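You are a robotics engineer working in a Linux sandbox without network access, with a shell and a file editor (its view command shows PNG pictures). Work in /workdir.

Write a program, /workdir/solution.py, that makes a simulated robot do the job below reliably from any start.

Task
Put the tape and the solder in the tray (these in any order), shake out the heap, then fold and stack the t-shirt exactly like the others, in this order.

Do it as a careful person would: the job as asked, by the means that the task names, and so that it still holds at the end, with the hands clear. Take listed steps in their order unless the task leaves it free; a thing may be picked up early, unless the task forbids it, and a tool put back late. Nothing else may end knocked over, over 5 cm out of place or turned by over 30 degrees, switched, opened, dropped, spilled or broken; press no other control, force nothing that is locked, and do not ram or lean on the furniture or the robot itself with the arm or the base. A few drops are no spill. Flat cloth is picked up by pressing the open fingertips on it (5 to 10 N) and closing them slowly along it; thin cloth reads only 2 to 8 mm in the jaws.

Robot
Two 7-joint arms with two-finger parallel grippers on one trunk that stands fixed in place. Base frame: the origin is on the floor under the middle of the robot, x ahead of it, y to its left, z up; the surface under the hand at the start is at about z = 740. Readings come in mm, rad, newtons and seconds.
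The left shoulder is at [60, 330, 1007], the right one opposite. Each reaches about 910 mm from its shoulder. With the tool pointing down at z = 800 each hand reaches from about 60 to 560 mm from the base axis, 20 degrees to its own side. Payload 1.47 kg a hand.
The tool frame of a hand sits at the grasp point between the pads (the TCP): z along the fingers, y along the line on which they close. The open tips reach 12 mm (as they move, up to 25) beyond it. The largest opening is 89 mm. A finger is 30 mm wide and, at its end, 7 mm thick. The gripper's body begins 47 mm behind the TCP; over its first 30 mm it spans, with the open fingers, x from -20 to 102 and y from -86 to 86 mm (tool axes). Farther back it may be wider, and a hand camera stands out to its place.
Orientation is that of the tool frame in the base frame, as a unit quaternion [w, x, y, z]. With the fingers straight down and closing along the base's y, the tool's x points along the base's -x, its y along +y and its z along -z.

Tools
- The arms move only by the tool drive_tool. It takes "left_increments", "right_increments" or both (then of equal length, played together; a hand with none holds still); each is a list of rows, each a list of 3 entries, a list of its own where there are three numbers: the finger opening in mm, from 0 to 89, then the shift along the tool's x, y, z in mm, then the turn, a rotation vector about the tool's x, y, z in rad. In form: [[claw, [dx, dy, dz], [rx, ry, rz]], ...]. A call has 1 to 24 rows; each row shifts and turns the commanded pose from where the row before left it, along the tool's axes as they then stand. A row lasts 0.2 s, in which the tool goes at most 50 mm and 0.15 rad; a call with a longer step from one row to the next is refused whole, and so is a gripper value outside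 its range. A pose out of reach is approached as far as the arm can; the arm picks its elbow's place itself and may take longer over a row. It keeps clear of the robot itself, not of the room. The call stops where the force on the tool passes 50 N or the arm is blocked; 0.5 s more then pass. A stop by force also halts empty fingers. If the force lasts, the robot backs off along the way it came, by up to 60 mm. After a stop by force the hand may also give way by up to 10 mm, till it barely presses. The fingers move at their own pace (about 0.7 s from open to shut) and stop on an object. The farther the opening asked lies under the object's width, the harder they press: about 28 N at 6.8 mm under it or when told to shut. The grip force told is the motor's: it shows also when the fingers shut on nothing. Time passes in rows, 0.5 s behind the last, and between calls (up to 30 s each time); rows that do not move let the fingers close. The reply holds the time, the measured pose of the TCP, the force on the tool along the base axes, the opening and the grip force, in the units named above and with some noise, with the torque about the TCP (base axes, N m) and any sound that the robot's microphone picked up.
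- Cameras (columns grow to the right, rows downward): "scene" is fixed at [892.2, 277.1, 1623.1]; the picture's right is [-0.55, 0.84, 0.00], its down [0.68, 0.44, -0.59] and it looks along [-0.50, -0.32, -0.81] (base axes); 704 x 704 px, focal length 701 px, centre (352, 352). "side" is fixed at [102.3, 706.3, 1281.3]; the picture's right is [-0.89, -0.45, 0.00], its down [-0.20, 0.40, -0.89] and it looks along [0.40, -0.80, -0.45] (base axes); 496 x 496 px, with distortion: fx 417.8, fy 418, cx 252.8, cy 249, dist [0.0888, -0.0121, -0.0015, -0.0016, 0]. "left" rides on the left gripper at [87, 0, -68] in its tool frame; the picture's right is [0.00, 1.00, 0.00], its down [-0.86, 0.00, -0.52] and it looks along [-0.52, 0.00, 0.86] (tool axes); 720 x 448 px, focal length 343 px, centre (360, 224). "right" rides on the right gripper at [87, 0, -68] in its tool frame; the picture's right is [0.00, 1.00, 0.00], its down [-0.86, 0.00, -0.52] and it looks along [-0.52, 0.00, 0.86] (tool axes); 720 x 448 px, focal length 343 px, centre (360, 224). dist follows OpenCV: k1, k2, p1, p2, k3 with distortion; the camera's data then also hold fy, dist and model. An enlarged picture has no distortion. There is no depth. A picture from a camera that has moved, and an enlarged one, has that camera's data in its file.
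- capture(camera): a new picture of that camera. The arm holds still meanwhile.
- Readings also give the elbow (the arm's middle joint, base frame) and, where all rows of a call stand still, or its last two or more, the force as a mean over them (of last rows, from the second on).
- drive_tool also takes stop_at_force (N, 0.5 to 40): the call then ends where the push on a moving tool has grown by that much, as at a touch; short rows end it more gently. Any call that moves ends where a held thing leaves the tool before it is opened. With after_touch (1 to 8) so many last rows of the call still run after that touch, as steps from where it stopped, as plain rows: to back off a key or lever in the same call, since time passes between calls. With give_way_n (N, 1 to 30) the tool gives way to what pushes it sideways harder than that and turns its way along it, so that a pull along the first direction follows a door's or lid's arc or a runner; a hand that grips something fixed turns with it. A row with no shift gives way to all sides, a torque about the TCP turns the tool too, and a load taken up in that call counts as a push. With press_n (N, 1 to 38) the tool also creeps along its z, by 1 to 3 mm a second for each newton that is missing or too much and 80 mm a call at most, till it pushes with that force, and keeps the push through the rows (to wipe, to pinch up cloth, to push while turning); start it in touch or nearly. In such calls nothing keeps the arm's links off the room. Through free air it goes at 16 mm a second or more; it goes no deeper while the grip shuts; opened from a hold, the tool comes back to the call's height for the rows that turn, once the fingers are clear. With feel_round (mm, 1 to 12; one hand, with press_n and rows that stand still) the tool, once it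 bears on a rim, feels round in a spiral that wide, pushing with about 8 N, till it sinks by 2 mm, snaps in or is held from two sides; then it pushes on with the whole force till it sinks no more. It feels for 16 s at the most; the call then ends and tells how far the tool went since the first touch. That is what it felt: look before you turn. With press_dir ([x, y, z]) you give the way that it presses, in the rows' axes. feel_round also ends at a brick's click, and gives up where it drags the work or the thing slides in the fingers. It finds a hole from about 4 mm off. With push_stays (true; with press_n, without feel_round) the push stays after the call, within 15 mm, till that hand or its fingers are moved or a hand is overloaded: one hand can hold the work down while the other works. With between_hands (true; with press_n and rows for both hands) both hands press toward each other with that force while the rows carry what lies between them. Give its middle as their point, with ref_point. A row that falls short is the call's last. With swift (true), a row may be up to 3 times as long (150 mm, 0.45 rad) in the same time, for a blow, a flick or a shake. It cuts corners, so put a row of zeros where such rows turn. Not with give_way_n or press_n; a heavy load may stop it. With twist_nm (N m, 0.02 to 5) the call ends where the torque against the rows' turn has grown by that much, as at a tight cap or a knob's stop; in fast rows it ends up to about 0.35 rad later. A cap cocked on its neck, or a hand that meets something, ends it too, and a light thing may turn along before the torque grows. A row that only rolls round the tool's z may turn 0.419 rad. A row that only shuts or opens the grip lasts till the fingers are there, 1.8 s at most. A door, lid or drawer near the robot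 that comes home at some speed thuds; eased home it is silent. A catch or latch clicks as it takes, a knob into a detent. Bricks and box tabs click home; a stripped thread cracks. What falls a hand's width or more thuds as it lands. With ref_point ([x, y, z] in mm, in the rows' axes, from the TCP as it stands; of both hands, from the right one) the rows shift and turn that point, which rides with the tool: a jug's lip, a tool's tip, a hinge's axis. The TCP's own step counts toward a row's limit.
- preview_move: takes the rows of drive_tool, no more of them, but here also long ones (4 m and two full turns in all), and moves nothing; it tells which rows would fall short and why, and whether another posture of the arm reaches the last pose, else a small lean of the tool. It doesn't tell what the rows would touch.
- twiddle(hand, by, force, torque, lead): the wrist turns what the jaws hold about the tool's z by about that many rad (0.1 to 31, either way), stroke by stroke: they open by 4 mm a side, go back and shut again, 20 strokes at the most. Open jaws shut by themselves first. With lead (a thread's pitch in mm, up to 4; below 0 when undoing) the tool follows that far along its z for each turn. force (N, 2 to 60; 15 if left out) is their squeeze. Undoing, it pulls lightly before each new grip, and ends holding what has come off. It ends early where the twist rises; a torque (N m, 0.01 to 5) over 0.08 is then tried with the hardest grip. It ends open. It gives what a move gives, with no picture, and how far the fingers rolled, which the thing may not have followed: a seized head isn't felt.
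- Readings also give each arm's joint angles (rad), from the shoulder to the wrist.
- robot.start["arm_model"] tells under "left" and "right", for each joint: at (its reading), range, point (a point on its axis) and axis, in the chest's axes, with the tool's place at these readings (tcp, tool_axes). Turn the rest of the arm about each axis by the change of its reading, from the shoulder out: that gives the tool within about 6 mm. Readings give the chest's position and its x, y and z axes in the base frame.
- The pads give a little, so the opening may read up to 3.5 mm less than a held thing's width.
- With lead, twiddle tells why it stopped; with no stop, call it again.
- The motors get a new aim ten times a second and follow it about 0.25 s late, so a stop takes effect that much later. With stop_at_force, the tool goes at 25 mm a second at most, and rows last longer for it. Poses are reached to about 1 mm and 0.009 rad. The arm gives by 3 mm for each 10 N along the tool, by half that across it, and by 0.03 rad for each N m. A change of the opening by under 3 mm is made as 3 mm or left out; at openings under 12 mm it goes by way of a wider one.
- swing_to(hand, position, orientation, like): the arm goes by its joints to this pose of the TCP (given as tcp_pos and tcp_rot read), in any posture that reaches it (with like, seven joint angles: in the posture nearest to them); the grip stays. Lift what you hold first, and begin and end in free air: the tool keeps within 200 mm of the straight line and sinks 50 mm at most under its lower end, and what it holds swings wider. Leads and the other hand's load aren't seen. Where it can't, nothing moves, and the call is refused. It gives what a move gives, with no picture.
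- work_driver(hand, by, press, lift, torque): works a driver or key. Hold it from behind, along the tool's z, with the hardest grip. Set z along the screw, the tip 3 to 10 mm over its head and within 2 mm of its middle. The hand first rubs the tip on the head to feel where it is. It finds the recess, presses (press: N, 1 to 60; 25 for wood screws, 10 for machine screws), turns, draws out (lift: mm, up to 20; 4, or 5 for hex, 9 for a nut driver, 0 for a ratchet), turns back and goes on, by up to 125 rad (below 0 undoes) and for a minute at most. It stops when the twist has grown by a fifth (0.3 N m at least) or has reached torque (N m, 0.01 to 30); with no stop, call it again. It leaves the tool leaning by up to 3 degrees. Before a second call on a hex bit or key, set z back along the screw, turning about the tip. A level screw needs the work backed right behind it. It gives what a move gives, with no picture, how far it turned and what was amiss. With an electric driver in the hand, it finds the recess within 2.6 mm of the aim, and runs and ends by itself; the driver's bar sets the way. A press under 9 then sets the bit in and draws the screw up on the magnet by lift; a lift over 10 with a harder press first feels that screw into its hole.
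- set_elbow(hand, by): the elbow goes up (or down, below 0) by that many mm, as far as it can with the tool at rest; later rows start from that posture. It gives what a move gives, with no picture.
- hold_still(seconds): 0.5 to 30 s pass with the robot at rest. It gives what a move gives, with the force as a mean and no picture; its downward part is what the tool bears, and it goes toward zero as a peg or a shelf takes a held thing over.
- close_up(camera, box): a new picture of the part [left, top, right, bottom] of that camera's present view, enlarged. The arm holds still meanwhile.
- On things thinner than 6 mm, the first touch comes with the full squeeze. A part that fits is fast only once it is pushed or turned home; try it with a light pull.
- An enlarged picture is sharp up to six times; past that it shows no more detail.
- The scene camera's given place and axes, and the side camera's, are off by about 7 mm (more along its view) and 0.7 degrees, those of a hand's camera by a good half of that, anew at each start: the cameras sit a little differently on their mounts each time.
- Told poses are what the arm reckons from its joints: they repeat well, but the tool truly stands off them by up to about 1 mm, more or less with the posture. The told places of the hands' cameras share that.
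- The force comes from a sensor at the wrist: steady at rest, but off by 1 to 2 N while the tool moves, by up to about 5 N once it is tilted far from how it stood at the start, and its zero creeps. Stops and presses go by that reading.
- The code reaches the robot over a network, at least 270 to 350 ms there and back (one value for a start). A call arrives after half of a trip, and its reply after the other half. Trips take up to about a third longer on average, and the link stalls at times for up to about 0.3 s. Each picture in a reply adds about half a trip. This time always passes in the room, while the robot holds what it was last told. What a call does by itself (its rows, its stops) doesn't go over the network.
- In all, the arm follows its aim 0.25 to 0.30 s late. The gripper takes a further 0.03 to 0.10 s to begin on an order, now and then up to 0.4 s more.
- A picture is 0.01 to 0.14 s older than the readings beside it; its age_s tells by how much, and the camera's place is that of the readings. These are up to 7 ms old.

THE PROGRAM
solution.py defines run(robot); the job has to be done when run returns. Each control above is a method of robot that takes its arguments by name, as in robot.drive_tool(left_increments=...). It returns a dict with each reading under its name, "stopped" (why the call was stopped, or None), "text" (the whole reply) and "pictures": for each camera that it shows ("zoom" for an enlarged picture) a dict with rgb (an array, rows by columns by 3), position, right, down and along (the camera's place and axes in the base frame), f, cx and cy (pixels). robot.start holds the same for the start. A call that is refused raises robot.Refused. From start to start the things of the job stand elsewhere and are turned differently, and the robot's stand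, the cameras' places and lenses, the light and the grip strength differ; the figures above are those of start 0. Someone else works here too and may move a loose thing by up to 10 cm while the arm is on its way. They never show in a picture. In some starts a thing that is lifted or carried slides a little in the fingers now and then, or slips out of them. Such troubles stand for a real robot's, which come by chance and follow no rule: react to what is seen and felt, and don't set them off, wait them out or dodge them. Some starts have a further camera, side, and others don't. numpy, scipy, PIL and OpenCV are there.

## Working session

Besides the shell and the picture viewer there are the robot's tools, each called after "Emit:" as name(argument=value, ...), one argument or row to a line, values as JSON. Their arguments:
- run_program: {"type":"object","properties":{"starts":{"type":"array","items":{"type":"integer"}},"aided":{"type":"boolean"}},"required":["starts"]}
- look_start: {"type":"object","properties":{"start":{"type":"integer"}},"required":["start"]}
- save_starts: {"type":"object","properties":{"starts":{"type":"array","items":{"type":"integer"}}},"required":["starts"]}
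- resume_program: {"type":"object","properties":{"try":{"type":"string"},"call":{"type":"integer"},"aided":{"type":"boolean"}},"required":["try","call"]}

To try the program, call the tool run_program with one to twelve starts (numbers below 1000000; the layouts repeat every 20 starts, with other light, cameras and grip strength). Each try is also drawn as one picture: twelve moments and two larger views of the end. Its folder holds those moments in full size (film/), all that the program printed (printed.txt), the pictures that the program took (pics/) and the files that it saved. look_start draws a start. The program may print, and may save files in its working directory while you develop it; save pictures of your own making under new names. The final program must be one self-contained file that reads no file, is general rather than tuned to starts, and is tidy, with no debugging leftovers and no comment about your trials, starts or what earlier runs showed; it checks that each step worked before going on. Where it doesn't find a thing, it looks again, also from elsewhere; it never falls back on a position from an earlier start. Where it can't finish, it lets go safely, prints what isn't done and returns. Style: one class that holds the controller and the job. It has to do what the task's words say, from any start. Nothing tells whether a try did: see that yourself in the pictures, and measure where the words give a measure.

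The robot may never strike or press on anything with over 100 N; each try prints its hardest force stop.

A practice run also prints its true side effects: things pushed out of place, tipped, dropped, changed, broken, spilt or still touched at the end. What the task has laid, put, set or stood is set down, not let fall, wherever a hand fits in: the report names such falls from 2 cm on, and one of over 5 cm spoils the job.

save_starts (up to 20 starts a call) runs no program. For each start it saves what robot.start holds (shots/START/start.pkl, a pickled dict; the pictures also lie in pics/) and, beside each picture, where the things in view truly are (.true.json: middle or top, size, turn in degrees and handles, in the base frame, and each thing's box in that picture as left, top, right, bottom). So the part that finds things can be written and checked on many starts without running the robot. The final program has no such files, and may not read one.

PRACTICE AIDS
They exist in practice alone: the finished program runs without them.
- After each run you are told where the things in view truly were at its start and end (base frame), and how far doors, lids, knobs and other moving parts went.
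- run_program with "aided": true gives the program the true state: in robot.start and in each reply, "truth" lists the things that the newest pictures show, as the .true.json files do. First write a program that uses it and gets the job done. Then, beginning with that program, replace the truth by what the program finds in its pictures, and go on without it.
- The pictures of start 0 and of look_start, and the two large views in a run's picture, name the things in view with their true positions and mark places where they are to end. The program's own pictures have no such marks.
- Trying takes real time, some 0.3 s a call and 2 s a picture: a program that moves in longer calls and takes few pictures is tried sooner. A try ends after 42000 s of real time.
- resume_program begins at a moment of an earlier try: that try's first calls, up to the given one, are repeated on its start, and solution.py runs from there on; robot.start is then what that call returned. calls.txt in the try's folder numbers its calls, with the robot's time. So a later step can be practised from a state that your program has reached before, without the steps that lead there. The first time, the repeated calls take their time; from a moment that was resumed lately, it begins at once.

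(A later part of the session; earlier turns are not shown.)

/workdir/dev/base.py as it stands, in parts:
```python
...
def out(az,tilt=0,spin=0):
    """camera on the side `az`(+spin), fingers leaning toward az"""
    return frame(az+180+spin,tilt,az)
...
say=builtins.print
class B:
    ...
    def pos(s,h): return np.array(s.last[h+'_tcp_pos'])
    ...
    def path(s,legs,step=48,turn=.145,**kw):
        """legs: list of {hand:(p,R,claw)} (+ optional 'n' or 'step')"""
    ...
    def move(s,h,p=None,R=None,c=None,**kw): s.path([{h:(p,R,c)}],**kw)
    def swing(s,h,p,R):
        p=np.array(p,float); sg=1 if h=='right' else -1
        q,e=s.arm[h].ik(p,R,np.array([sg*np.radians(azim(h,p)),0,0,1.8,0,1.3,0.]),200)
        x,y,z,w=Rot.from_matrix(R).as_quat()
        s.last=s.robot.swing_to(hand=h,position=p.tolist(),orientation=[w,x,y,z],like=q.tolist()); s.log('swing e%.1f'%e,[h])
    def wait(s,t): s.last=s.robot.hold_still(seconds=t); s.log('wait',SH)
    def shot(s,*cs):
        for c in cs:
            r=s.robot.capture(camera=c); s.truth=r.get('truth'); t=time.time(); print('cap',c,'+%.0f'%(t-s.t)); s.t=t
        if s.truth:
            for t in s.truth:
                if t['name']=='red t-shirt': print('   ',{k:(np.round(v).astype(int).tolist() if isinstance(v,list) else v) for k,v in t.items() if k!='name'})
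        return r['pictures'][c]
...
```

View /workdir/view/a.png

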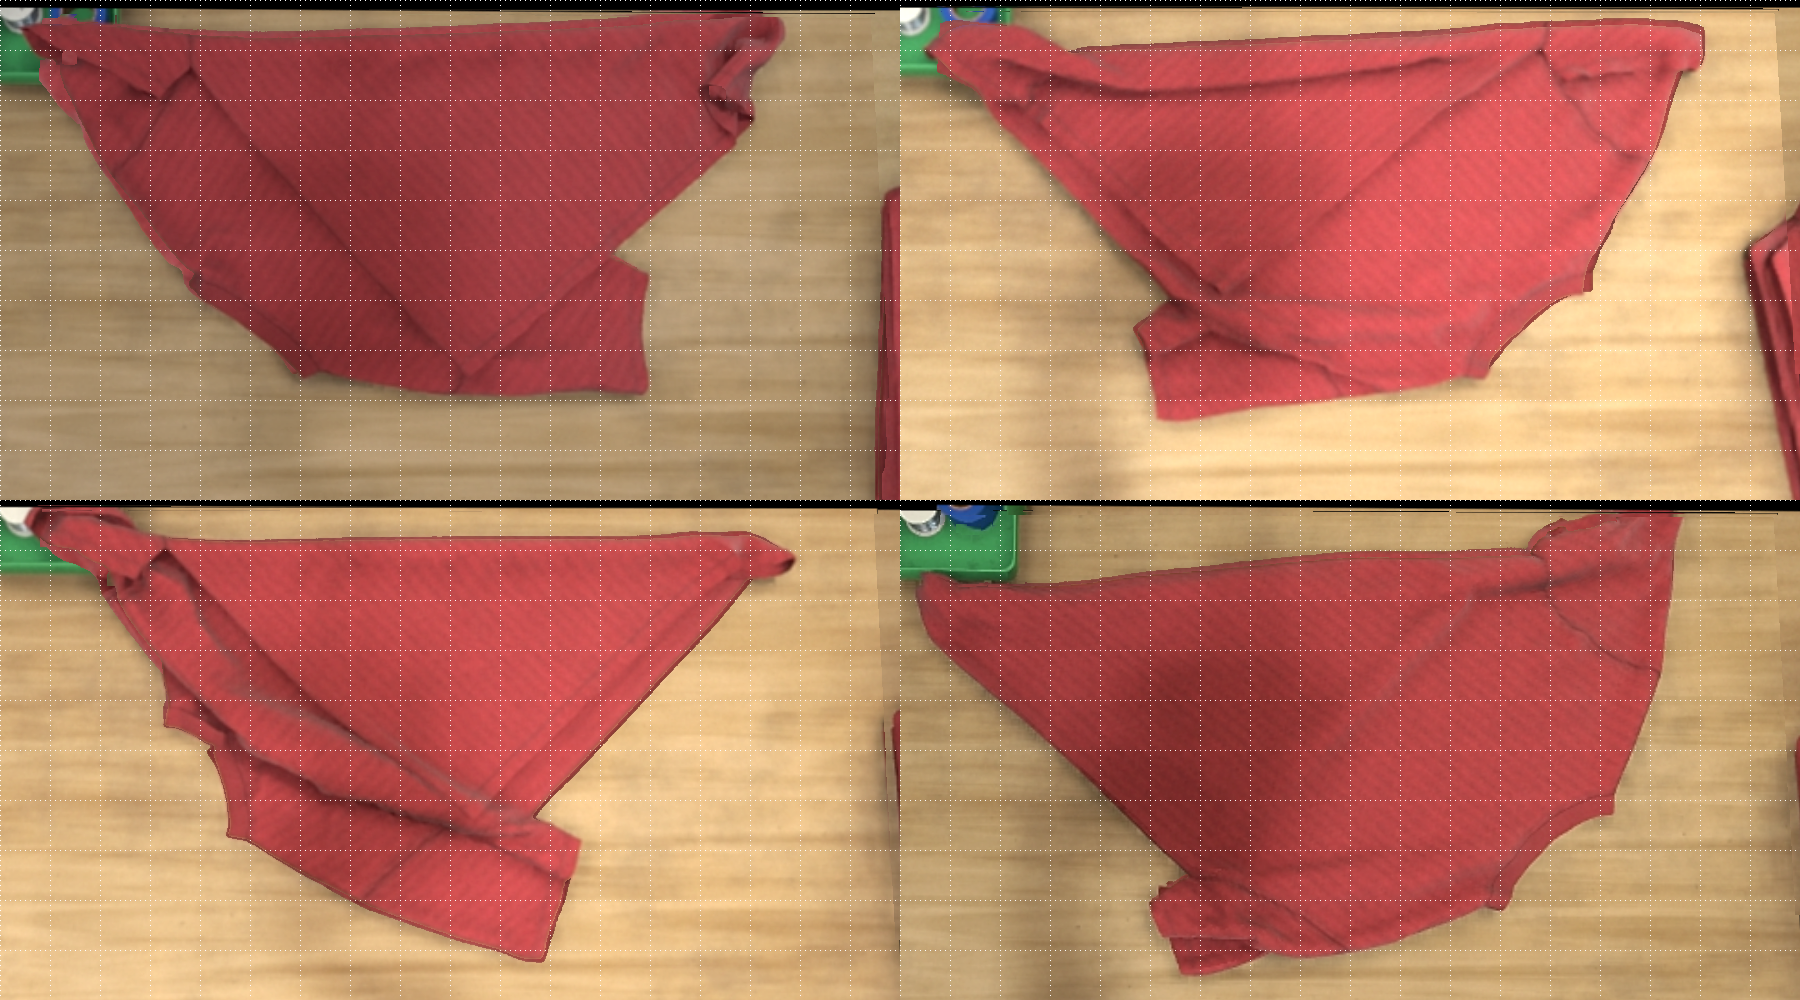

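```bash
cd /workdir; cat runs/006_start7/calls.txt | tail -5; cat > solution.py <<'E'
import sys; sys.path.insert(0,'/workdir/dev')
from base import *
def run(robot):
    b=B(robot); say('begin',time.strftime('%X'),robot.start.get('clock'),list(robot.start['pictures']))
    for k in range(5):
        b.move('left',[400,200,1100]); b.move('left',[600,200,1100])
    say('end',time.strftime('%X'))
E
```

```text
8 33.0 s drive_tool
9 40.0 s drive_tool
10 42.6 s drive_tool
11 43.0 s capture
12 43.5 s capture
```

Emit:
resume_program(
  try="006_start7",
  call=10,
)

```text
start 7: the program ran to its end; ended at 63 s after 10 calls; force stops 0; side effects: odds tray was pushed out of place; picture: runs/008_start7/film.png
truly, at the start (base frame, mm): tape middle [380.0, -46.0, 749.0], turned -57.0 degrees; tray top [406.0, 91.0, 744.0], turned -99.0 degrees; solder middle [405.0, -417.0, 752.0], turned 90.0 degrees; red t-shirt middle [651.0, -219.0, 793.0], its own corners (two of the hem, then the upper outer ends) [[556.0, -192.0, 742.0], [605.0, -211.0, 741.0], [553.0, -301.0, 753.0], [573.0, -267.0, 744.0]], the middle of its top edge [675.0, -218.0, 833.0], 12% lying open; tray middle [406.0, 91.0, 753.0], turned -99.0 degrees
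truly, at the end (base frame, mm): tape middle [878.0, 273.0, 753.0], turned -48.0 degrees; tray top [879.0, 297.0, 744.0], turned -91.0 degrees; solder middle [880.0, 328.0, 756.0], turned 103.0 degrees; red t-shirt middle [651.0, -219.0, 793.0], its own corners (two of the hem, then the upper outer ends) [[556.0, -192.0, 742.0], [605.0, -211.0, 741.0], [553.0, -301.0, 753.0], [573.0, -267.0, 744.0]], the middle of its top edge [675.0, -218.0, 833.0], 12% lying open
begin 22:09:41 42.6 []
end 22:09:55
```

Emit:
resume_program(
  try="006_start6",
  call=10,
)

```text
start 6: the program ran to its end; ended at 64 s after 10 calls; force stops 0; side effects: odds tray was pushed out of place; picture: runs/009_start6/film.png
truly, at the start (base frame, mm): tape middle [348.0, -52.0, 749.0], turned -59.0 degrees; tray top [418.0, 139.0, 744.0], turned -67.0 degrees; solder middle [367.0, -414.0, 752.0], turned 96.0 degrees; red t-shirt middle [646.0, -219.0, 779.0], its own corners (two of the hem, then the upper outer ends) [[518.0, -214.0, 742.0], [658.0, -184.0, 741.0], [543.0, -326.0, 742.0], [561.0, -151.0, 741.0]], the middle of its top edge [781.0, -251.0, 744.0], 13% lying open; tray middle [418.0, 139.0, 753.0], turned -67.0 degrees
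truly, at the end (base frame, mm): tape middle [887.0, 270.0, 753.0], turned -81.0 degrees; tray top [888.0, 294.0, 744.0], turned -93.0 degrees; solder middle [891.0, 334.0, 756.0], turned 61.0 degrees; red t-shirt middle [646.0, -219.0, 779.0], its own corners (two of the hem, then the upper outer ends) [[518.0, -214.0, 742.0], [658.0, -184.0, 741.0], [543.0, -326.0, 742.0], [561.0, -151.0, 741.0]], the middle of its top edge [781.0, -251.0, 744.0], 13% lying open
begin 22:11:18 42.6 []
end 22:11:32
```

```bash
cd /workdir; ls; ls runs; cat solution.py; cat dev/base.py; cat dev/kin.py; cat dev/geo.py
```

```text
dev
pics
runs
shots
solution.py
start0
view
002_start7
003_start7
004_start7
005_start0
005_start2
005_start6
005_start7
006_start0
006_start2
006_start6
006_start7
007_start0
007_start2
007_start3
007_start4
007_start5
007_start6
007_start7
007_start8
008_start7
009_start6
import sys; sys.path.insert(0,'/workdir/dev')
from base import *
def run(robot):
    b=B(robot); say('begin',time.strftime('%X'),robot.start.get('clock'),list(robot.start['pictures']))
    for k in range(5):
        b.move('left',[400,200,1100]); b.move('left',[600,200,1100])
    say('end',time.strftime('%X'))
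import os, sys, time, pickle
import numpy as np
from scipy.spatial.transform import Rotation as Rot
from kin import frame, Arm
SH={'left':np.array([60,330.,1007]),'right':np.array([60,-330.,1007])}
def out(az,tilt=0,spin=0):
    """camera on the side `az`(+spin), fingers leaning toward az"""
    return frame(az+180+spin,tilt,az)
def azim(h,p): return np.degrees(np.arctan2(p[1]-SH[h][1],p[0]-SH[h][0]))
def which(robot):
    p=robot.start['pictures']['scene']['position']
    for i in range(20):
        s=pickle.load(open(f'/workdir/shots/{i}/start.pkl','rb'))
        if np.allclose(s['pictures']['scene']['position'],p,atol=1): return i
import builtins
_log=[]
def print(*a,**k):
    with open('log.txt','a') as f: builtins.print(*a,file=f)
say=builtins.print
class B:
    def __init__(s,robot):
        s.robot=robot; s.last=robot.start; s.claw={h:(89 if robot.start[h+'_width']>85 else 0 if robot.start[h+'_finger_force']>5 else robot.start[h+'_width']) for h in SH}
        st=pickle.load(open('/workdir/shots/0/start.pkl','rb'))
        s.arm={h:Arm(st,h) for h in SH}; s.t0=time.time(); s.t=s.t0; s.truth=robot.start.get('truth')
    def pos(s,h): return np.array(s.last[h+'_tcp_pos'])
    def q(s,h): return np.array(s.last[h+'_joint angles'])
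    def rot(s,h):
        w,x,y,z=s.last[h+'_tcp_rot']; return Rot.from_quat([x,y,z,w]).as_matrix()
    def log(s,what,hands):
        t=time.time(); r=s.last
        extra=[l for l in r['text'].split('\n') if not any(l.startswith(k) for k in ('clock','left_','right_','chest')) and 'allow a turn' not in l and not l.startswith('stopped')]
        print('%s real %.0f (+%.0f) clock %.1f'%(what,t-s.t0,t-s.t,r['clock']),(r['stopped'] or '')[:75],' | '.join('%s %s w%.1f F%s'%(h[0],np.round(s.pos(h)).astype(int).tolist(),r[h+'_width'],r[h+'_wrist_force']) for h in hands),extra or '',flush=True); s.t=t
    def rows(s,h,way):
        """way: list of (p,R,claw)"""
        p,R=s.pos(h),s.rot(h); rr=[]
        for p1,R1,c in way:
            if c is not None: s.claw[h]=c
            rr.append([float(s.claw[h]),(R.T@(np.array(p1)-p)).tolist(),Rot.from_matrix(R.T@R1).as_rotvec().tolist()]); p,R=np.array(p1),R1
        return rr
    def play(s,ways,**kw):
        n=len(next(iter(ways.values()))); k=0
        while k<n:
            rows={h:s.rows(h,w[k:k+24]) for h,w in ways.items()}
            lim=(149.,.44) if kw.get('swift') else (49.9,.149)
            for rr in rows.values():
                for r in rr:
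                    for j in (1,2):
                        m=np.linalg.norm(r[j])
                        if m>lim[j-1]: r[j]=(np.array(r[j])*lim[j-1]/m).tolist()
            s.last=s.robot.drive_tool(**{h+'_increments':r for h,r in rows.items()},**kw)
            s.log('rows %d/%d'%(k,n),ways)
            st=s.last['stopped']
            if st and 'left the tool' in st: k+=int(st.split('row ')[1].split()[0])
            elif st: break
            else: k+=24
    def path(s,legs,step=48,turn=.145,**kw):
        """legs: list of {hand:(p,R,claw)} (+ optional 'n' or 'step')"""
        hands=[h for h in SH if any(h in g for g in legs)]
        cur={h:(s.pos(h),s.rot(h)) for h in hands}; ways={h:[] for h in hands}
        for g in legs:
            n=g.get('n',1); tgt={}
            for h in hands:
                p,R,c=g.get(h,(None,None,None)); p=cur[h][0] if p is None else np.array(p,float); R=cur[h][1] if R is None else R
                w=Rot.from_matrix(cur[h][1].T@R).as_rotvec(); tgt[h]=(p,R,c,w)
                n=max(n,np.linalg.norm(p-cur[h][0])/g.get('step',step),np.linalg.norm(w)/turn)
            n=int(np.ceil(n))
            for h in hands:
                p,R,c,w=tgt[h]
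                ways[h]+=[(cur[h][0]+(p-cur[h][0])*k/n,cur[h][1]@Rot.from_rotvec(w*k/n).as_matrix(),c) for k in range(1,n+1)]; cur[h]=(p,R)
        s.play(ways,**kw)
    def move(s,h,p=None,R=None,c=None,**kw): s.path([{h:(p,R,c)}],**kw)
    def swing(s,h,p,R):
        p=np.array(p,float); sg=1 if h=='right' else -1
        q,e=s.arm[h].ik(p,R,np.array([sg*np.radians(azim(h,p)),0,0,1.8,0,1.3,0.]),200)
        x,y,z,w=Rot.from_matrix(R).as_quat()
        s.last=s.robot.swing_to(hand=h,position=p.tolist(),orientation=[w,x,y,z],like=q.tolist()); s.log('swing e%.1f'%e,[h])
    def wait(s,t): s.last=s.robot.hold_still(seconds=t); s.log('wait',SH)
    def shot(s,*cs):
        for c in cs:
            r=s.robot.capture(camera=c); s.truth=r.get('truth'); t=time.time(); print('cap',c,'+%.0f'%(t-s.t)); s.t=t
        if s.truth:
            for t in s.truth:
                if t['name']=='red t-shirt': print('   ',{k:(np.round(v).astype(int).tolist() if isinstance(v,list) else v) for k,v in t.items() if k!='name'})
        return r['pictures'][c]
    def zoom(s,c,box):
        r=s.robot.close_up(camera=c,box=box); return r['pictures']['zoom']
    def thing(s,name): return [t for t in s.truth if t['name']==name and 'centre' in t][0]

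import cv2
from geo import project
TABLE=740.
def tipext(w): return 25.6-.00265*(w-19)**2
def wristdist(h,p,R):
    d=R[:,2]; v=np.array(p)-247*d-SH[h]; a=v@d
    return np.hypot(a,np.linalg.norm(v-a*d)-76)
def lean(h,p,spin=0,least=0,far=605):
    az=azim(h,p); best=min(range(int(least),140,2),key=lambda t:(max(wristdist(h,p,out(az,t)),far),t))
    return out(az,best,spin)
def red(rgb):
    f=cv2.GaussianBlur(rgb.astype(np.float32),(0,0),.7); r,g,b=f[...,0],f[...,1],f[...,2]
    return ((r-g)/(r+g+8)>.27)&(g-b<.16*r+3)
def rays(p):
    H,W=p['rgb'].shape[:2]; u,v=np.meshgrid(np.arange(W)+.5,np.arange(H)+.5)
    return p['along']+p['right']*((u-p['cx'])/p['f'])[...,None]+p['down']*((v-p['cy'])/p['f'])[...,None]
def calib(b):
    b.swing('left',[600,250,900],out(0,0))
    for w,t in ((89,0),(60,0),(40,0),(20,0),(0,0),(50,30),(0,30),(50,45),(0,45)):
        b.move('left',[650,250,785],out(0,t),w); b.move('left',[650,250,745],stop_at_force=4); b.wait(.5)
        print('CAL',w,t,b.pos('left'),b.last['left_wrist_force'])
    b.move('left',[600,250,900],out(0,0),89)
def small(b):
    tray=b.thing('tray'); c=np.array(tray['centre']); a=np.radians(tray['yaw']); u=np.array([np.cos(a),np.sin(a),0]); yaw=tray['yaw']+90
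    things={n:b.thing(n) for n in ('tape','solder')}
    b.swing('left',[450,330,1050],out(0,0))
    b.swing('right',[400,-200,950],out(20,0))
    for n,off,w in (('tape',27,54),('solder',-31,40)):
        p=np.array(things[n]['centre']); R=out(tray['yaw']+180,0); z=TABLE+tipext(w)+3
        b.path([{'right':([p[0],p[1],850],R,w+22)},{'right':([p[0],p[1],z],R,w+22)},{'right':(None,None,w-8)}])
        q=c+u*off
        b.path([{'right':([p[0],p[1],830],R,None)},{'right':([q[0],q[1],830],R,None)},{'right':([q[0],q[1],z+5],R,None),'step':30},{'right':(None,None,w+10)},{'right':([q[0],q[1],850],R,None)}])
    b.move('right',[500,-250,1100],out(0,25),89)
    g=c-u*63+np.array([u[1],-u[0],0])*35; R=out(yaw,30); z=TABLE+tipext(0)*.87+7.5+8
    g=g-R[:,2]*12; g[2]=z
    b.path([{'left':(g+[0,0,80],R,24)},{'left':(g,R,24)},{'left':(None,None,0)}])
    b.path([{'left':([550,340,z],out(0,30),0),'step':30},{'left':([850,365,z],out(0,30),0),'step':30},{'left':(None,None,24)},{'left':([820,365,z+100],out(0,30),None)}])

X0,X1,Y0,Y1,PX=100,1100,-950,450,2.
GX,GY=np.meshgrid(np.arange(X1,X0,-PX),np.arange(Y1,Y0,-PX),indexing='ij')
def topdown(p,z=744):
    uv=project(p,np.stack([GX,GY,np.full_like(GX,z)],-1)).astype(np.float32)-.5
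    im=cv2.remap(p['rgb'],uv[...,0],uv[...,1],cv2.INTER_LINEAR)
    m=cv2.remap(red(p['rgb']).astype(np.uint8),uv[...,0],uv[...,1],cv2.INTER_NEAREST)>0
    return im,m,im.max(-1)>0
def biggest(m):
    n,lab,st,_=cv2.connectedComponentsWithStats(cv2.morphologyEx(m.astype(np.uint8),cv2.MORPH_OPEN,np.ones((2,2),np.uint8)))
    return lab==1+np.argmax(st[1:,4]) if n>1 else m&False
def unit(a): return np.array([np.cos(np.radians(a)),np.sin(np.radians(a))])
def wrap(a): return (a+180)%360-180
def pinchframe(h,xy,along):
    """fingers' broad side along azimuth `along` (closing across it)"""
    az=azim(h,xy); best=None
    for a in np.arange(az-90,az+91,5):
        off=abs((a-along+90)%180-90)
        for t in range(0,50,5):
            if wristdist(h,[xy[0],xy[1],766],out(a,t))<632:
                if best is None or off+t<best[0]: best=(off+t,a,t)
                break
    return best[1:] if best else (az,45)
def pinchpos(xy,a,t,w,h=0):
    e=tipext(w); r=np.radians(t); q=np.array(xy[:2])-unit(a)*(e*np.sin(r)-10*min(1,t/15))
    return np.array([q[0],q[1],TABLE+h+e*np.cos(r)+15*np.sin(r)])
def pinch(b,goals,w=60,h=0):
    F={k:pinchframe(k,xy,al) for k,(xy,al) in goals.items()}; print('pinch',goals,F)
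    def leg(w,dz,**kw): return dict({k:(pinchpos(goals[k][0],*F[k],w,h+dz),out(*F[k]),w) for k in goals},**kw)
    b.path([leg(w,70),leg(w,12),leg(w,0)])
    b.path([leg(v,0) for v in (w*.8,w*.6,w*.4,w*.2,0)])
def other(h): return 'left' if h=='right' else 'right'
def via(h,p0,p1,c=None,n=3,**kw):
    return [(q,lean(h,q,**kw),c) for q in (np.array(p0)+(np.array(p1,float)-p0)*k/n for k in range(1,n+1))]
def shake(b,hands,d=(0,0,-110),n=3):
    b.play({h:[(b.pos(h)+np.array(d)*k,b.rot(h),None) for k in [1,0]*n+[0]] for h in hands},swift=True)
def bottom(b,h,pic):
    d=rays(pic)[red(pic['rgb'])]; c=pic['position']; P=b.pos(h); n=P-c; n[2]=0; n/=np.linalg.norm(n)
    t=((P-c)@n)/(d@n); Q=c+d*t[:,None]; ok=(np.linalg.norm((Q-P)[:,:2],axis=1)<170)&(t>0)
    T=c+d*((770-c[2])/d[:,2])[:,None]; ok&=~((d[:,2]<0)&(T[:,1]<-470)&(T[:,1]>-950)&(T[:,0]<800))
    return np.sort(Q[ok,2])[20] if ok.sum()>60 else None
def hang(b,h):
    """h holds: lift, shake, measure, drag down; returns trailing tip"""
    o=other(h); sg=1 if h=='left' else -1
    top=np.array([470,-sg*10,1640.]); eye=np.array([330,-sg*400,1000.]); Re=out(azim(o,top)+sg*25,95)
    p0=b.pos(h); up=p0+[0,0,150]
    legs=[{h:(up,None,None),o:(b.pos(o)+[0,-sg*60,0],None,89)}]
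    e0=b.pos(o)+[0,-sg*60,0]
    for k,g in enumerate(via(h,up,top)):
        legs.append({h:g,o:(eye,Re,89)} if k==1 else {h:g,o:([430,-sg*430,1080],out(0,60),89)} if k==0 else {h:g})
    b.path(legs); shake(b,[h])
    z=bottom(b,h,b.shot(o)); 
    if z is None:
        top[2]-=300; b.move(h,top,lean(h,top)); z=bottom(b,h,b.shot(o))
    L=b.pos(h)[2]-z; print('LENGTH',L)
    p1=np.array([500,-sg*60,min(TABLE+L+20,1640)]); p2=np.array([500,sg*340,max(TABLE+L-300,800)])
    eye=[520,-sg*120,1120]
    b.path([{h:(p1,lean(h,p1),None),o:([450,-sg*380,1080],out(0,50),89)},{h:((p1+p2)/2,lean(h,(p1+p2)/2),None)},{h:(p2,lean(h,p2,least=30),None),o:(eye,out(sg*30,28),89)}])
    pic=b.shot(o); im,m,_=topdown(pic); m=biggest(m&(GY>-480))
    P=np.stack([GX[m],GY[m]],1); d=np.linalg.norm(P-p2[:2],axis=1)*(sg*(p2[1]-P[:,1])>0); tip=P[np.argmax(d)]
    near=P[np.linalg.norm(P-tip,axis=1)<45]; v=near.mean(0)-tip; v/=np.linalg.norm(v)
    g=tip+v*22; cv2.circle(im,(int((Y1-g[1])/PX),int((X1-g[0])/PX)),5,(0,255,0),1); cv2.imwrite('tip%d.png'%b.last['clock'],im[...,::-1])
    return L,g,np.degrees(np.arctan2(v[1],v[0]))
def heaptip(b):
    pics=[]
    for p,R in (([600,-130,1100],out(20,25)),([600,-340,1100],out(0,25))):
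        b.move('right',p,R,89); pics.append(b.shot('right'))
    m=np.ones_like(GX,bool)
    for p in pics: m&=topdown(p)[1]
    m=biggest(m&(GY>-480)); P=np.stack([GX[m],GY[m]],1); c=P.mean(0)
    tip=P[np.argmax(np.linalg.norm(P-c,axis=1))]
    near=P[np.linalg.norm(P-tip,axis=1)<45]; v=near.mean(0)-tip; v/=np.linalg.norm(v)
    return tip+v*20,np.degrees(np.arctan2(v[1],v[0]))
def both(pl,pr,c=None,least=0,**kw):
    return dict({'left':(np.array(pl,float),lean('left',pl,least=least),c),'right':(np.array(pr,float),lean('right',pr,least=least),c)},**kw)
def stretch(b,most=200):
    l,r=b.pos('left'),b.pos('right'); u=(l-r)/np.linalg.norm(l-r)
    b.path([{'left':(l+u*most/2,None,None),'right':(r-u*most/2,None,None)}],step=5,stop_at_force=3)
    print('TAUT',np.linalg.norm(b.pos('left')-b.pos('right')))
def overview(b):
    b.path([{'left':([480,120,1280],out(0,28),89),'right':([480,-330,1280],out(0,28),89)}]); return b.shot('left'),b.shot('right')
import numpy as np, pickle
from scipy.spatial.transform import Rotation as Rot
def frame(yaw=0., tilt=0., toward=0.):
    R0=np.diag([-1.,1.,-1.]); a=np.radians(toward)
    return Rot.from_rotvec(np.radians(tilt)*np.array([np.sin(a),-np.cos(a),0])).as_matrix()@Rot.from_euler('z',yaw,degrees=True).as_matrix()@R0
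def rod(a,t):
    K=np.array([[0,-a[2],a[1]],[a[2],0,-a[0]],[-a[1],a[0],0]]); return np.eye(3)+np.sin(t)*K+(1-np.cos(t))*K@K
class Arm:
    def __init__(s,st,h):
        m=st['arm_model'][h]; c=np.array(st['chest position'])
        s.q0=np.array(m['at']); s.lim=np.array(m['range']); s.pt=np.array(m['point'])+c; s.ax=np.array(m['axis']); s.ax/=np.linalg.norm(s.ax,axis=1)[:,None]
        s.tcp=np.array(m['tcp'])+c; s.R=Rot.from_matrix(np.array(m['tool_axes']).T).as_matrix()
    def fk(s,q):
        R=np.eye(3); t=np.zeros(3); P=[];A=[]
        for i in range(7):
            P.append(R@s.pt[i]+t); A.append(R@s.ax[i])
            Q=rod(s.ax[i],q[i]-s.q0[i]); t=t+R@(s.pt[i]-Q@s.pt[i]); R=R@Q
        return R@s.tcp+t,R@s.R,np.array(P),np.array(A)
    def ik(s,p,R,q=None,it=60):
        q=(s.q0 if q is None else q).copy(); mid=s.lim.mean(1); half=(s.lim[:,1]-s.lim[:,0])/2
        for k in range(it):
            x,Q,P,A=s.fk(q); e=np.r_[(p-x)/300,Rot.from_matrix(R@Q.T).as_rotvec()]
            if np.linalg.norm(e)<1e-3: break
            J=np.vstack([np.cross(A,x-P).T/300,A.T]); n=np.linalg.norm(e); e=e*min(1,.3/n)
            w=np.ones(7)
            for _ in range(3):
                Jw=J*w; dq=w*(Jw.T@np.linalg.solve(Jw@Jw.T+1e-3*np.eye(6),e))
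                bad=((q+dq>s.lim[:,1]-.02)&(dq>0))|((q+dq<s.lim[:,0]+.02)&(dq<0))
                if not (bad&(w>0)).any(): break
                w[bad]=0
            q=np.clip(q+dq,s.lim[:,0]+.02,s.lim[:,1]-.02)
        x,Q,P,A=s.fk(q)
        return q,np.linalg.norm(p-x)+300*np.linalg.norm(Rot.from_matrix(R@Q.T).as_rotvec())
st=pickle.load(open('/workdir/shots/0/start.pkl','rb'))
ARM={h:Arm(st,h) for h in ('left','right')}
if __name__=='__main__':
    a=ARM['right']; print(a.fk(np.array([0.019, 0.508, -1.042, 1.211, 0.436, 1.653, -3.021]))[:2])
    print(a.fk(np.array([2.244, -1.091, -1.098, 0.82, -1.468, 2.492, -3.056]))[0])
    for h in ARM:
        a=ARM[h]; print(h); x,Q,P,A=a.fk(np.zeros(7)); print(np.round(P),np.round(A,2),x,np.round(Q,2))
import numpy as np, cv2, json, pickle
def load(path):
    p=json.load(open(path[:-4]+'.json'))
    for k in ('position','right','down','along'): p[k]=np.array(p[k],float)
    p['rgb']=cv2.imread(path)[...,::-1].copy(); return p
def project(p,P):
    d=np.asarray(P,float)-p['position']; z=d@p['along']
    x=(d@p['right'])/z; y=(d@p['down'])/z
    if 'dist' in p:
        k1,k2,p1,p2,k3=p['dist']; r=x*x+y*y; g=1+k1*r+k2*r*r+k3*r**3
        x,y=x*g+2*p1*x*y+p2*(r+2*x*x), y*g+p1*(r+2*y*y)+2*p2*x*y
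    u=p['f']*x+p['cx']; v=p.get('fy',p['f'])*y+p['cy']
    u=np.where(z>1,u,-1e4)
    return np.stack([u,v],-1)
def back(p,u,v,z):
    d=p['along']+p['right']*(u-p['cx'])/p['f']+p['down']*(v-p['cy'])/p['f']
    return p['position']+d*(z-p['position'][2])/d[2]
def ortho(p,z=740,x0=150,x1=1150,y0=-1000,y1=500,s=2.0,grid=True):
    xs=np.arange(x1,x0,-s); ys=np.arange(y1,y0,-s)
    X,Y=np.meshgrid(xs,ys,indexing='ij')
    uv=project(p,np.stack([X,Y,np.full_like(X,z)],-1)).astype(np.float32)
    im=cv2.remap(p['rgb'],uv[...,0]-.5,uv[...,1]-.5,cv2.INTER_LINEAR)[...,::-1].copy()
    if grid:
        for x in range(int(np.ceil(x0/100))*100,x1,100):
            r=int((x1-x)/s); im[r,::3]=255; cv2.putText(im,str(x),(2,r-2),0,.4,(0,255,255),1)
        for y in range(int(np.ceil(y0/100))*100,y1,100):
            c=min(int((y1-y)/s),im.shape[1]-1); im[::3,c]=255; cv2.putText(im,str(y),(c+2,12),0,.4,(0,255,255),1)
    return im
```

View /workdir/start0/pics/000_scene.png

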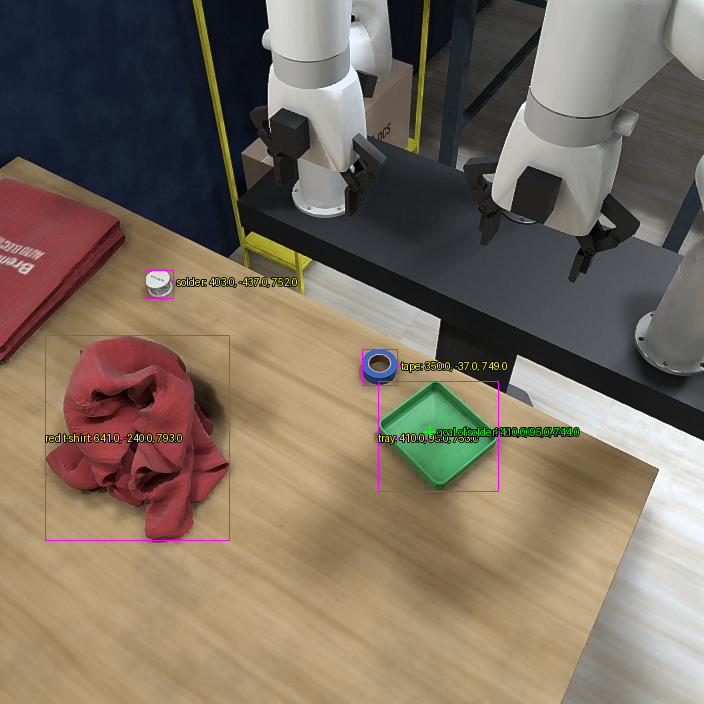

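```bash
cd /workdir; ls view; cat dev/final_view.py; python3 dev/final_view.py view/a.png runs/007_start0 runs/007_start2 runs/007_start6 runs/007_start7 runs/007_start8 runs/007_start4; cat runs/007_start7/calls.txt | tail -50; cat shots/0/pics/*scene*.true.json | head -c 3000
```

```text
a.png
b.png
c.png
import sys,glob
from geo import *; from mont import mont
def mosaic(fs,s=1.6,z=744,**k):
    ims=[ortho(load(f),z,s=s,grid=False,**k).astype(float) for f in fs]
    w=[(cv2.erode((i.max(-1)>55).astype(np.uint8),np.ones((9,9)))>0)*1.+1e-3*(i.max(-1)>0)+1e-9 for i in ims]
    out=ims[0].copy(); best=w[0]
    for i,x in zip(ims[1:],w[1:]):
        red=(i[...,2]>1.7*i[...,1])&(x>.5); red0=(out[...,2]>1.7*out[...,1])&(best>.5)
        m=(x>best)|(red&~red0); out[m]=i[m]; best=np.maximum(best,x)
    return out.astype(np.uint8)
if __name__=='__main__':
    ims=[];labs=[]
    for d in sys.argv[2:]:
        fs=[sorted(glob.glob(f'{d}/pics/*_{c}.png'))[-1] for c in ('left','right')]
        ims.append(mosaic(fs,x0=200,x1=1000,y0=-650,y1=400,s=1.7)); labs.append(d.split('/')[-1])
    cv2.imwrite(sys.argv[1],mont(ims,3,None,labs))
1 3.7 s swing_to
2 7.7 s swing_to
3 12.1 s drive_tool
4 15.3 s drive_tool
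5 20.3 s drive_tool
6 25.1 s drive_tool
7 28.2 s drive_tool
8 32.5 s drive_tool
9 39.6 s drive_tool
10 43.1 s drive_tool
11 44.9 s drive_tool
12 45.2 s capture
13 47.3 s drive_tool
14 47.6 s capture
15 50.5 s drive_tool
16 52.8 s drive_tool
17 60.3 s drive_tool
18 67.2 s drive_tool
19 69.0 s drive_tool
20 71.9 s drive_tool
21 72.2 s capture
22 80.3 s drive_tool
23 80.7 s capture
24 85.1 s drive_tool
25 96.9 s drive_tool
26 103.3 s drive_tool
27 105.6 s drive_tool
28 108.5 s drive_tool
29 108.8 s capture
30 115.1 s drive_tool
31 115.4 s capture
32 118.5 s drive_tool
33 121.8 s drive_tool
34 127.2 s drive_tool
35 131.7 s drive_tool
36 134.6 s drive_tool
37 134.9 s capture
38 135.5 s capture
39 140.5 s drive_tool
40 142.5 s drive_tool
41 146.1 s drive_tool
42 146.4 s capture
43 147.0 s capture
{"time_s": 0.0, "things": [{"name": "tape", "centre": [350.0, -37.0, 749.0], "size": [54.0, 54.0, 19.0], "yaw": -94.0, "tilt": 0, "foot_top_z": [740.0, 759.0], "box": [362, 349, 397, 385]}, {"name": "tray", "top": [410.0, 95.0, 744.0], "size": [120.0, 110.0], "yaw": -107.0}, {"name": "solder", "centre": [403.0, -437.0, 752.0], "size": [40.0, 40.0, 25.0], "yaw": 97.0, "tilt": 0, "foot_top_z": [740.0, 765.0], "box": [145, 270, 173, 298]}, {"name": "red t-shirt", "centre": [641.0, -240.0, 793.0], "corners": [[603.0, -126.0, 755.0], [563.0, -329.0, 858.0], [737.0, -342.0, 762.0], [726.0, -123.0, 743.0]], "top_z": 900.0, "own_corners": [[736.0, -268.0, 742.0], [687.0, -249.0, 741.0], [739.0, -159.0, 753.0], [719.0, -193.0, 744.0]], "lies_open": 0.12, "neck": [617.0, -242.0, 833.0], "box": [45, 335, 229, 540]}, {"name": "tray", "centre": [410.0, 95.0, 753.0], "size": [130.0, 120.0, 26.0], "yaw": -107.0, "tilt": 0, "foot_top_z": [740.0, 766.0], "box": [378, 381, 498, 491]}]}
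```

View /workdir/view/a.png

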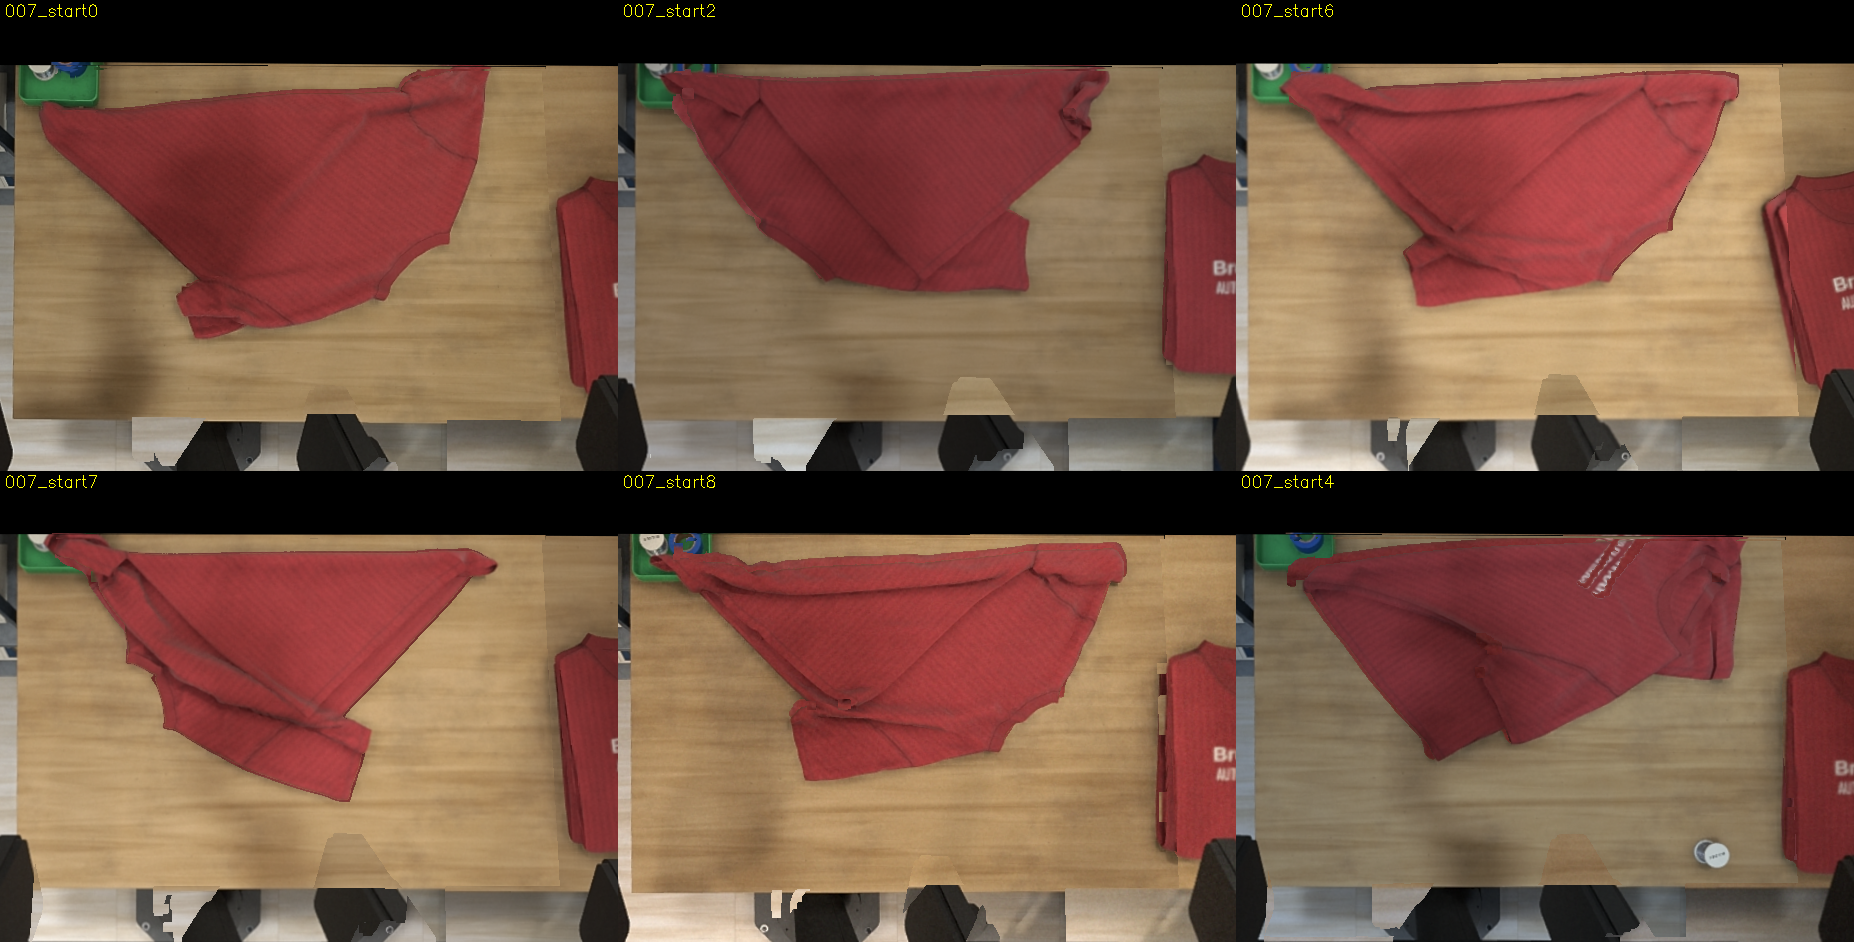

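```bash
cd /workdir; cat runs/009_start6/calls.txt | tail -15; cat runs/008_start7/calls.txt | tail -5; ls -la --time-style=full-iso runs/008_start7 runs/009_start6; cat runs/008_start7/printed.txt runs/009_start6/printed.txt | tail; cat > solution.py <<'E'
import sys; sys.path.insert(0,'/workdir/dev')
from base import *
def run(robot):
    b=B(robot)
    b.swing('right',[450,-600,1100],out(-25,25)); b.shot('right')
    def show():
        for t in b.truth:
            if 'folded' in t['name']: say(t)
    show()
    t=[t for t in b.truth if 'folded' in t['name'] and 'centre' in t][0]; c=np.array(t['centre'])
    # press on the top and drag it
    R=out(-20,0)
    b.path([{'right':([c[0],c[1],830],R,89)},{'right':([c[0],c[1],800],R,89)}])
    b.move('right',[c[0],c[1],770],stop_at_force=8); b.wait(.5)
    z=b.pos('right')[2]; say('touch',z,b.last['right_wrist_force'])
    b.path([{'right':([c[0],c[1]+120,z],R,89),'step':15}]); say(b.last['right_wrist_force'])
    b.move('right',[450,-550,1100],out(-25,25)); b.shot('right'); show()
    # push from the left side
    b.path([{'right':([c[0]-100,c[1]+330,850],out(90,0),0)},{'right':([c[0]-100,c[1]+330,770],out(90,0),0)},{'right':([c[0]-100,c[1]+130,770],out(90,0),0),'step':15}]); say(b.last['right_wrist_force'],b.last['stopped'])
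    b.move('right',[c[0]-100,c[1]+180,900])
    b.move('right',[450,-550,1100],out(-25,25)); b.shot('right'); show()
E
```

```text
6 26.2 s drive_tool
7 29.9 s drive_tool
8 33.8 s drive_tool
9 40.2 s drive_tool
10 42.6 s drive_tool
11 44.5 s drive_tool
12 47.2 s drive_tool
13 49.2 s drive_tool
14 51.2 s drive_tool
15 53.2 s drive_tool
16 55.1 s drive_tool
17 57.8 s drive_tool
18 59.9 s drive_tool
19 61.8 s drive_tool
20 63.6 s drive_tool
16 54.1 s drive_tool
17 56.0 s drive_tool
18 58.6 s drive_tool
19 61.2 s drive_tool
20 63.0 s drive_tool
runs/008_start7:
total 1104
drwxr-xr-x  3 agent agent    4096 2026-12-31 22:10:07.719668836 +0000 .
drwxr-xr-x 23 agent agent    4096 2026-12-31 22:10:33.843669791 +0000 ..
-rw-r--r--  1 agent agent     405 1970-01-01 00:00:00.000000000 +0000 calls.txt
drwxr-xr-x  2 agent agent    4096 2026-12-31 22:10:07.711668836 +0000 film
-rw-r--r--  1 agent agent 1099703 1970-01-01 00:00:00.000000000 +0000 film.png
-rw-r--r--  1 agent agent     771 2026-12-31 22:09:55.823668401 +0000 log.txt
-rw-r--r--  1 agent agent      36 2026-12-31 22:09:55.823668401 +0000 printed.txt
-rw-r--r--  1 agent agent     312 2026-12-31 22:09:00.412239086 +0000 solution.py

runs/009_start6:
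total 1192
drwxr-xr-x  3 agent agent    4096 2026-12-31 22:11:44.583672376 +0000 .
drwxr-xr-x 23 agent agent    4096 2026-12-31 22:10:33.843669791 +0000 ..
-rw-r--r--  1 agent agent     405 1970-01-01 00:00:00.000000000 +0000 calls.txt
drwxr-xr-x  2 agent agent    4096 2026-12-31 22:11:44.559672375 +0000 film
-rw-r--r--  1 agent agent 1188421 1970-01-01 00:00:00.000000000 +0000 film.png
-rw-r--r--  1 agent agent     780 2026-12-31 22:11:32.693755599 +0000 log.txt
-rw-r--r--  1 agent agent      36 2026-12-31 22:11:32.693755599 +0000 printed.txt
-rw-r--r--  1 agent agent     312 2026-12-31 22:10:33.850735267 +0000 solution.py
begin 22:09:41 42.6 []
end 22:09:55
begin 22:11:18 42.6 []
end 22:11:32
```

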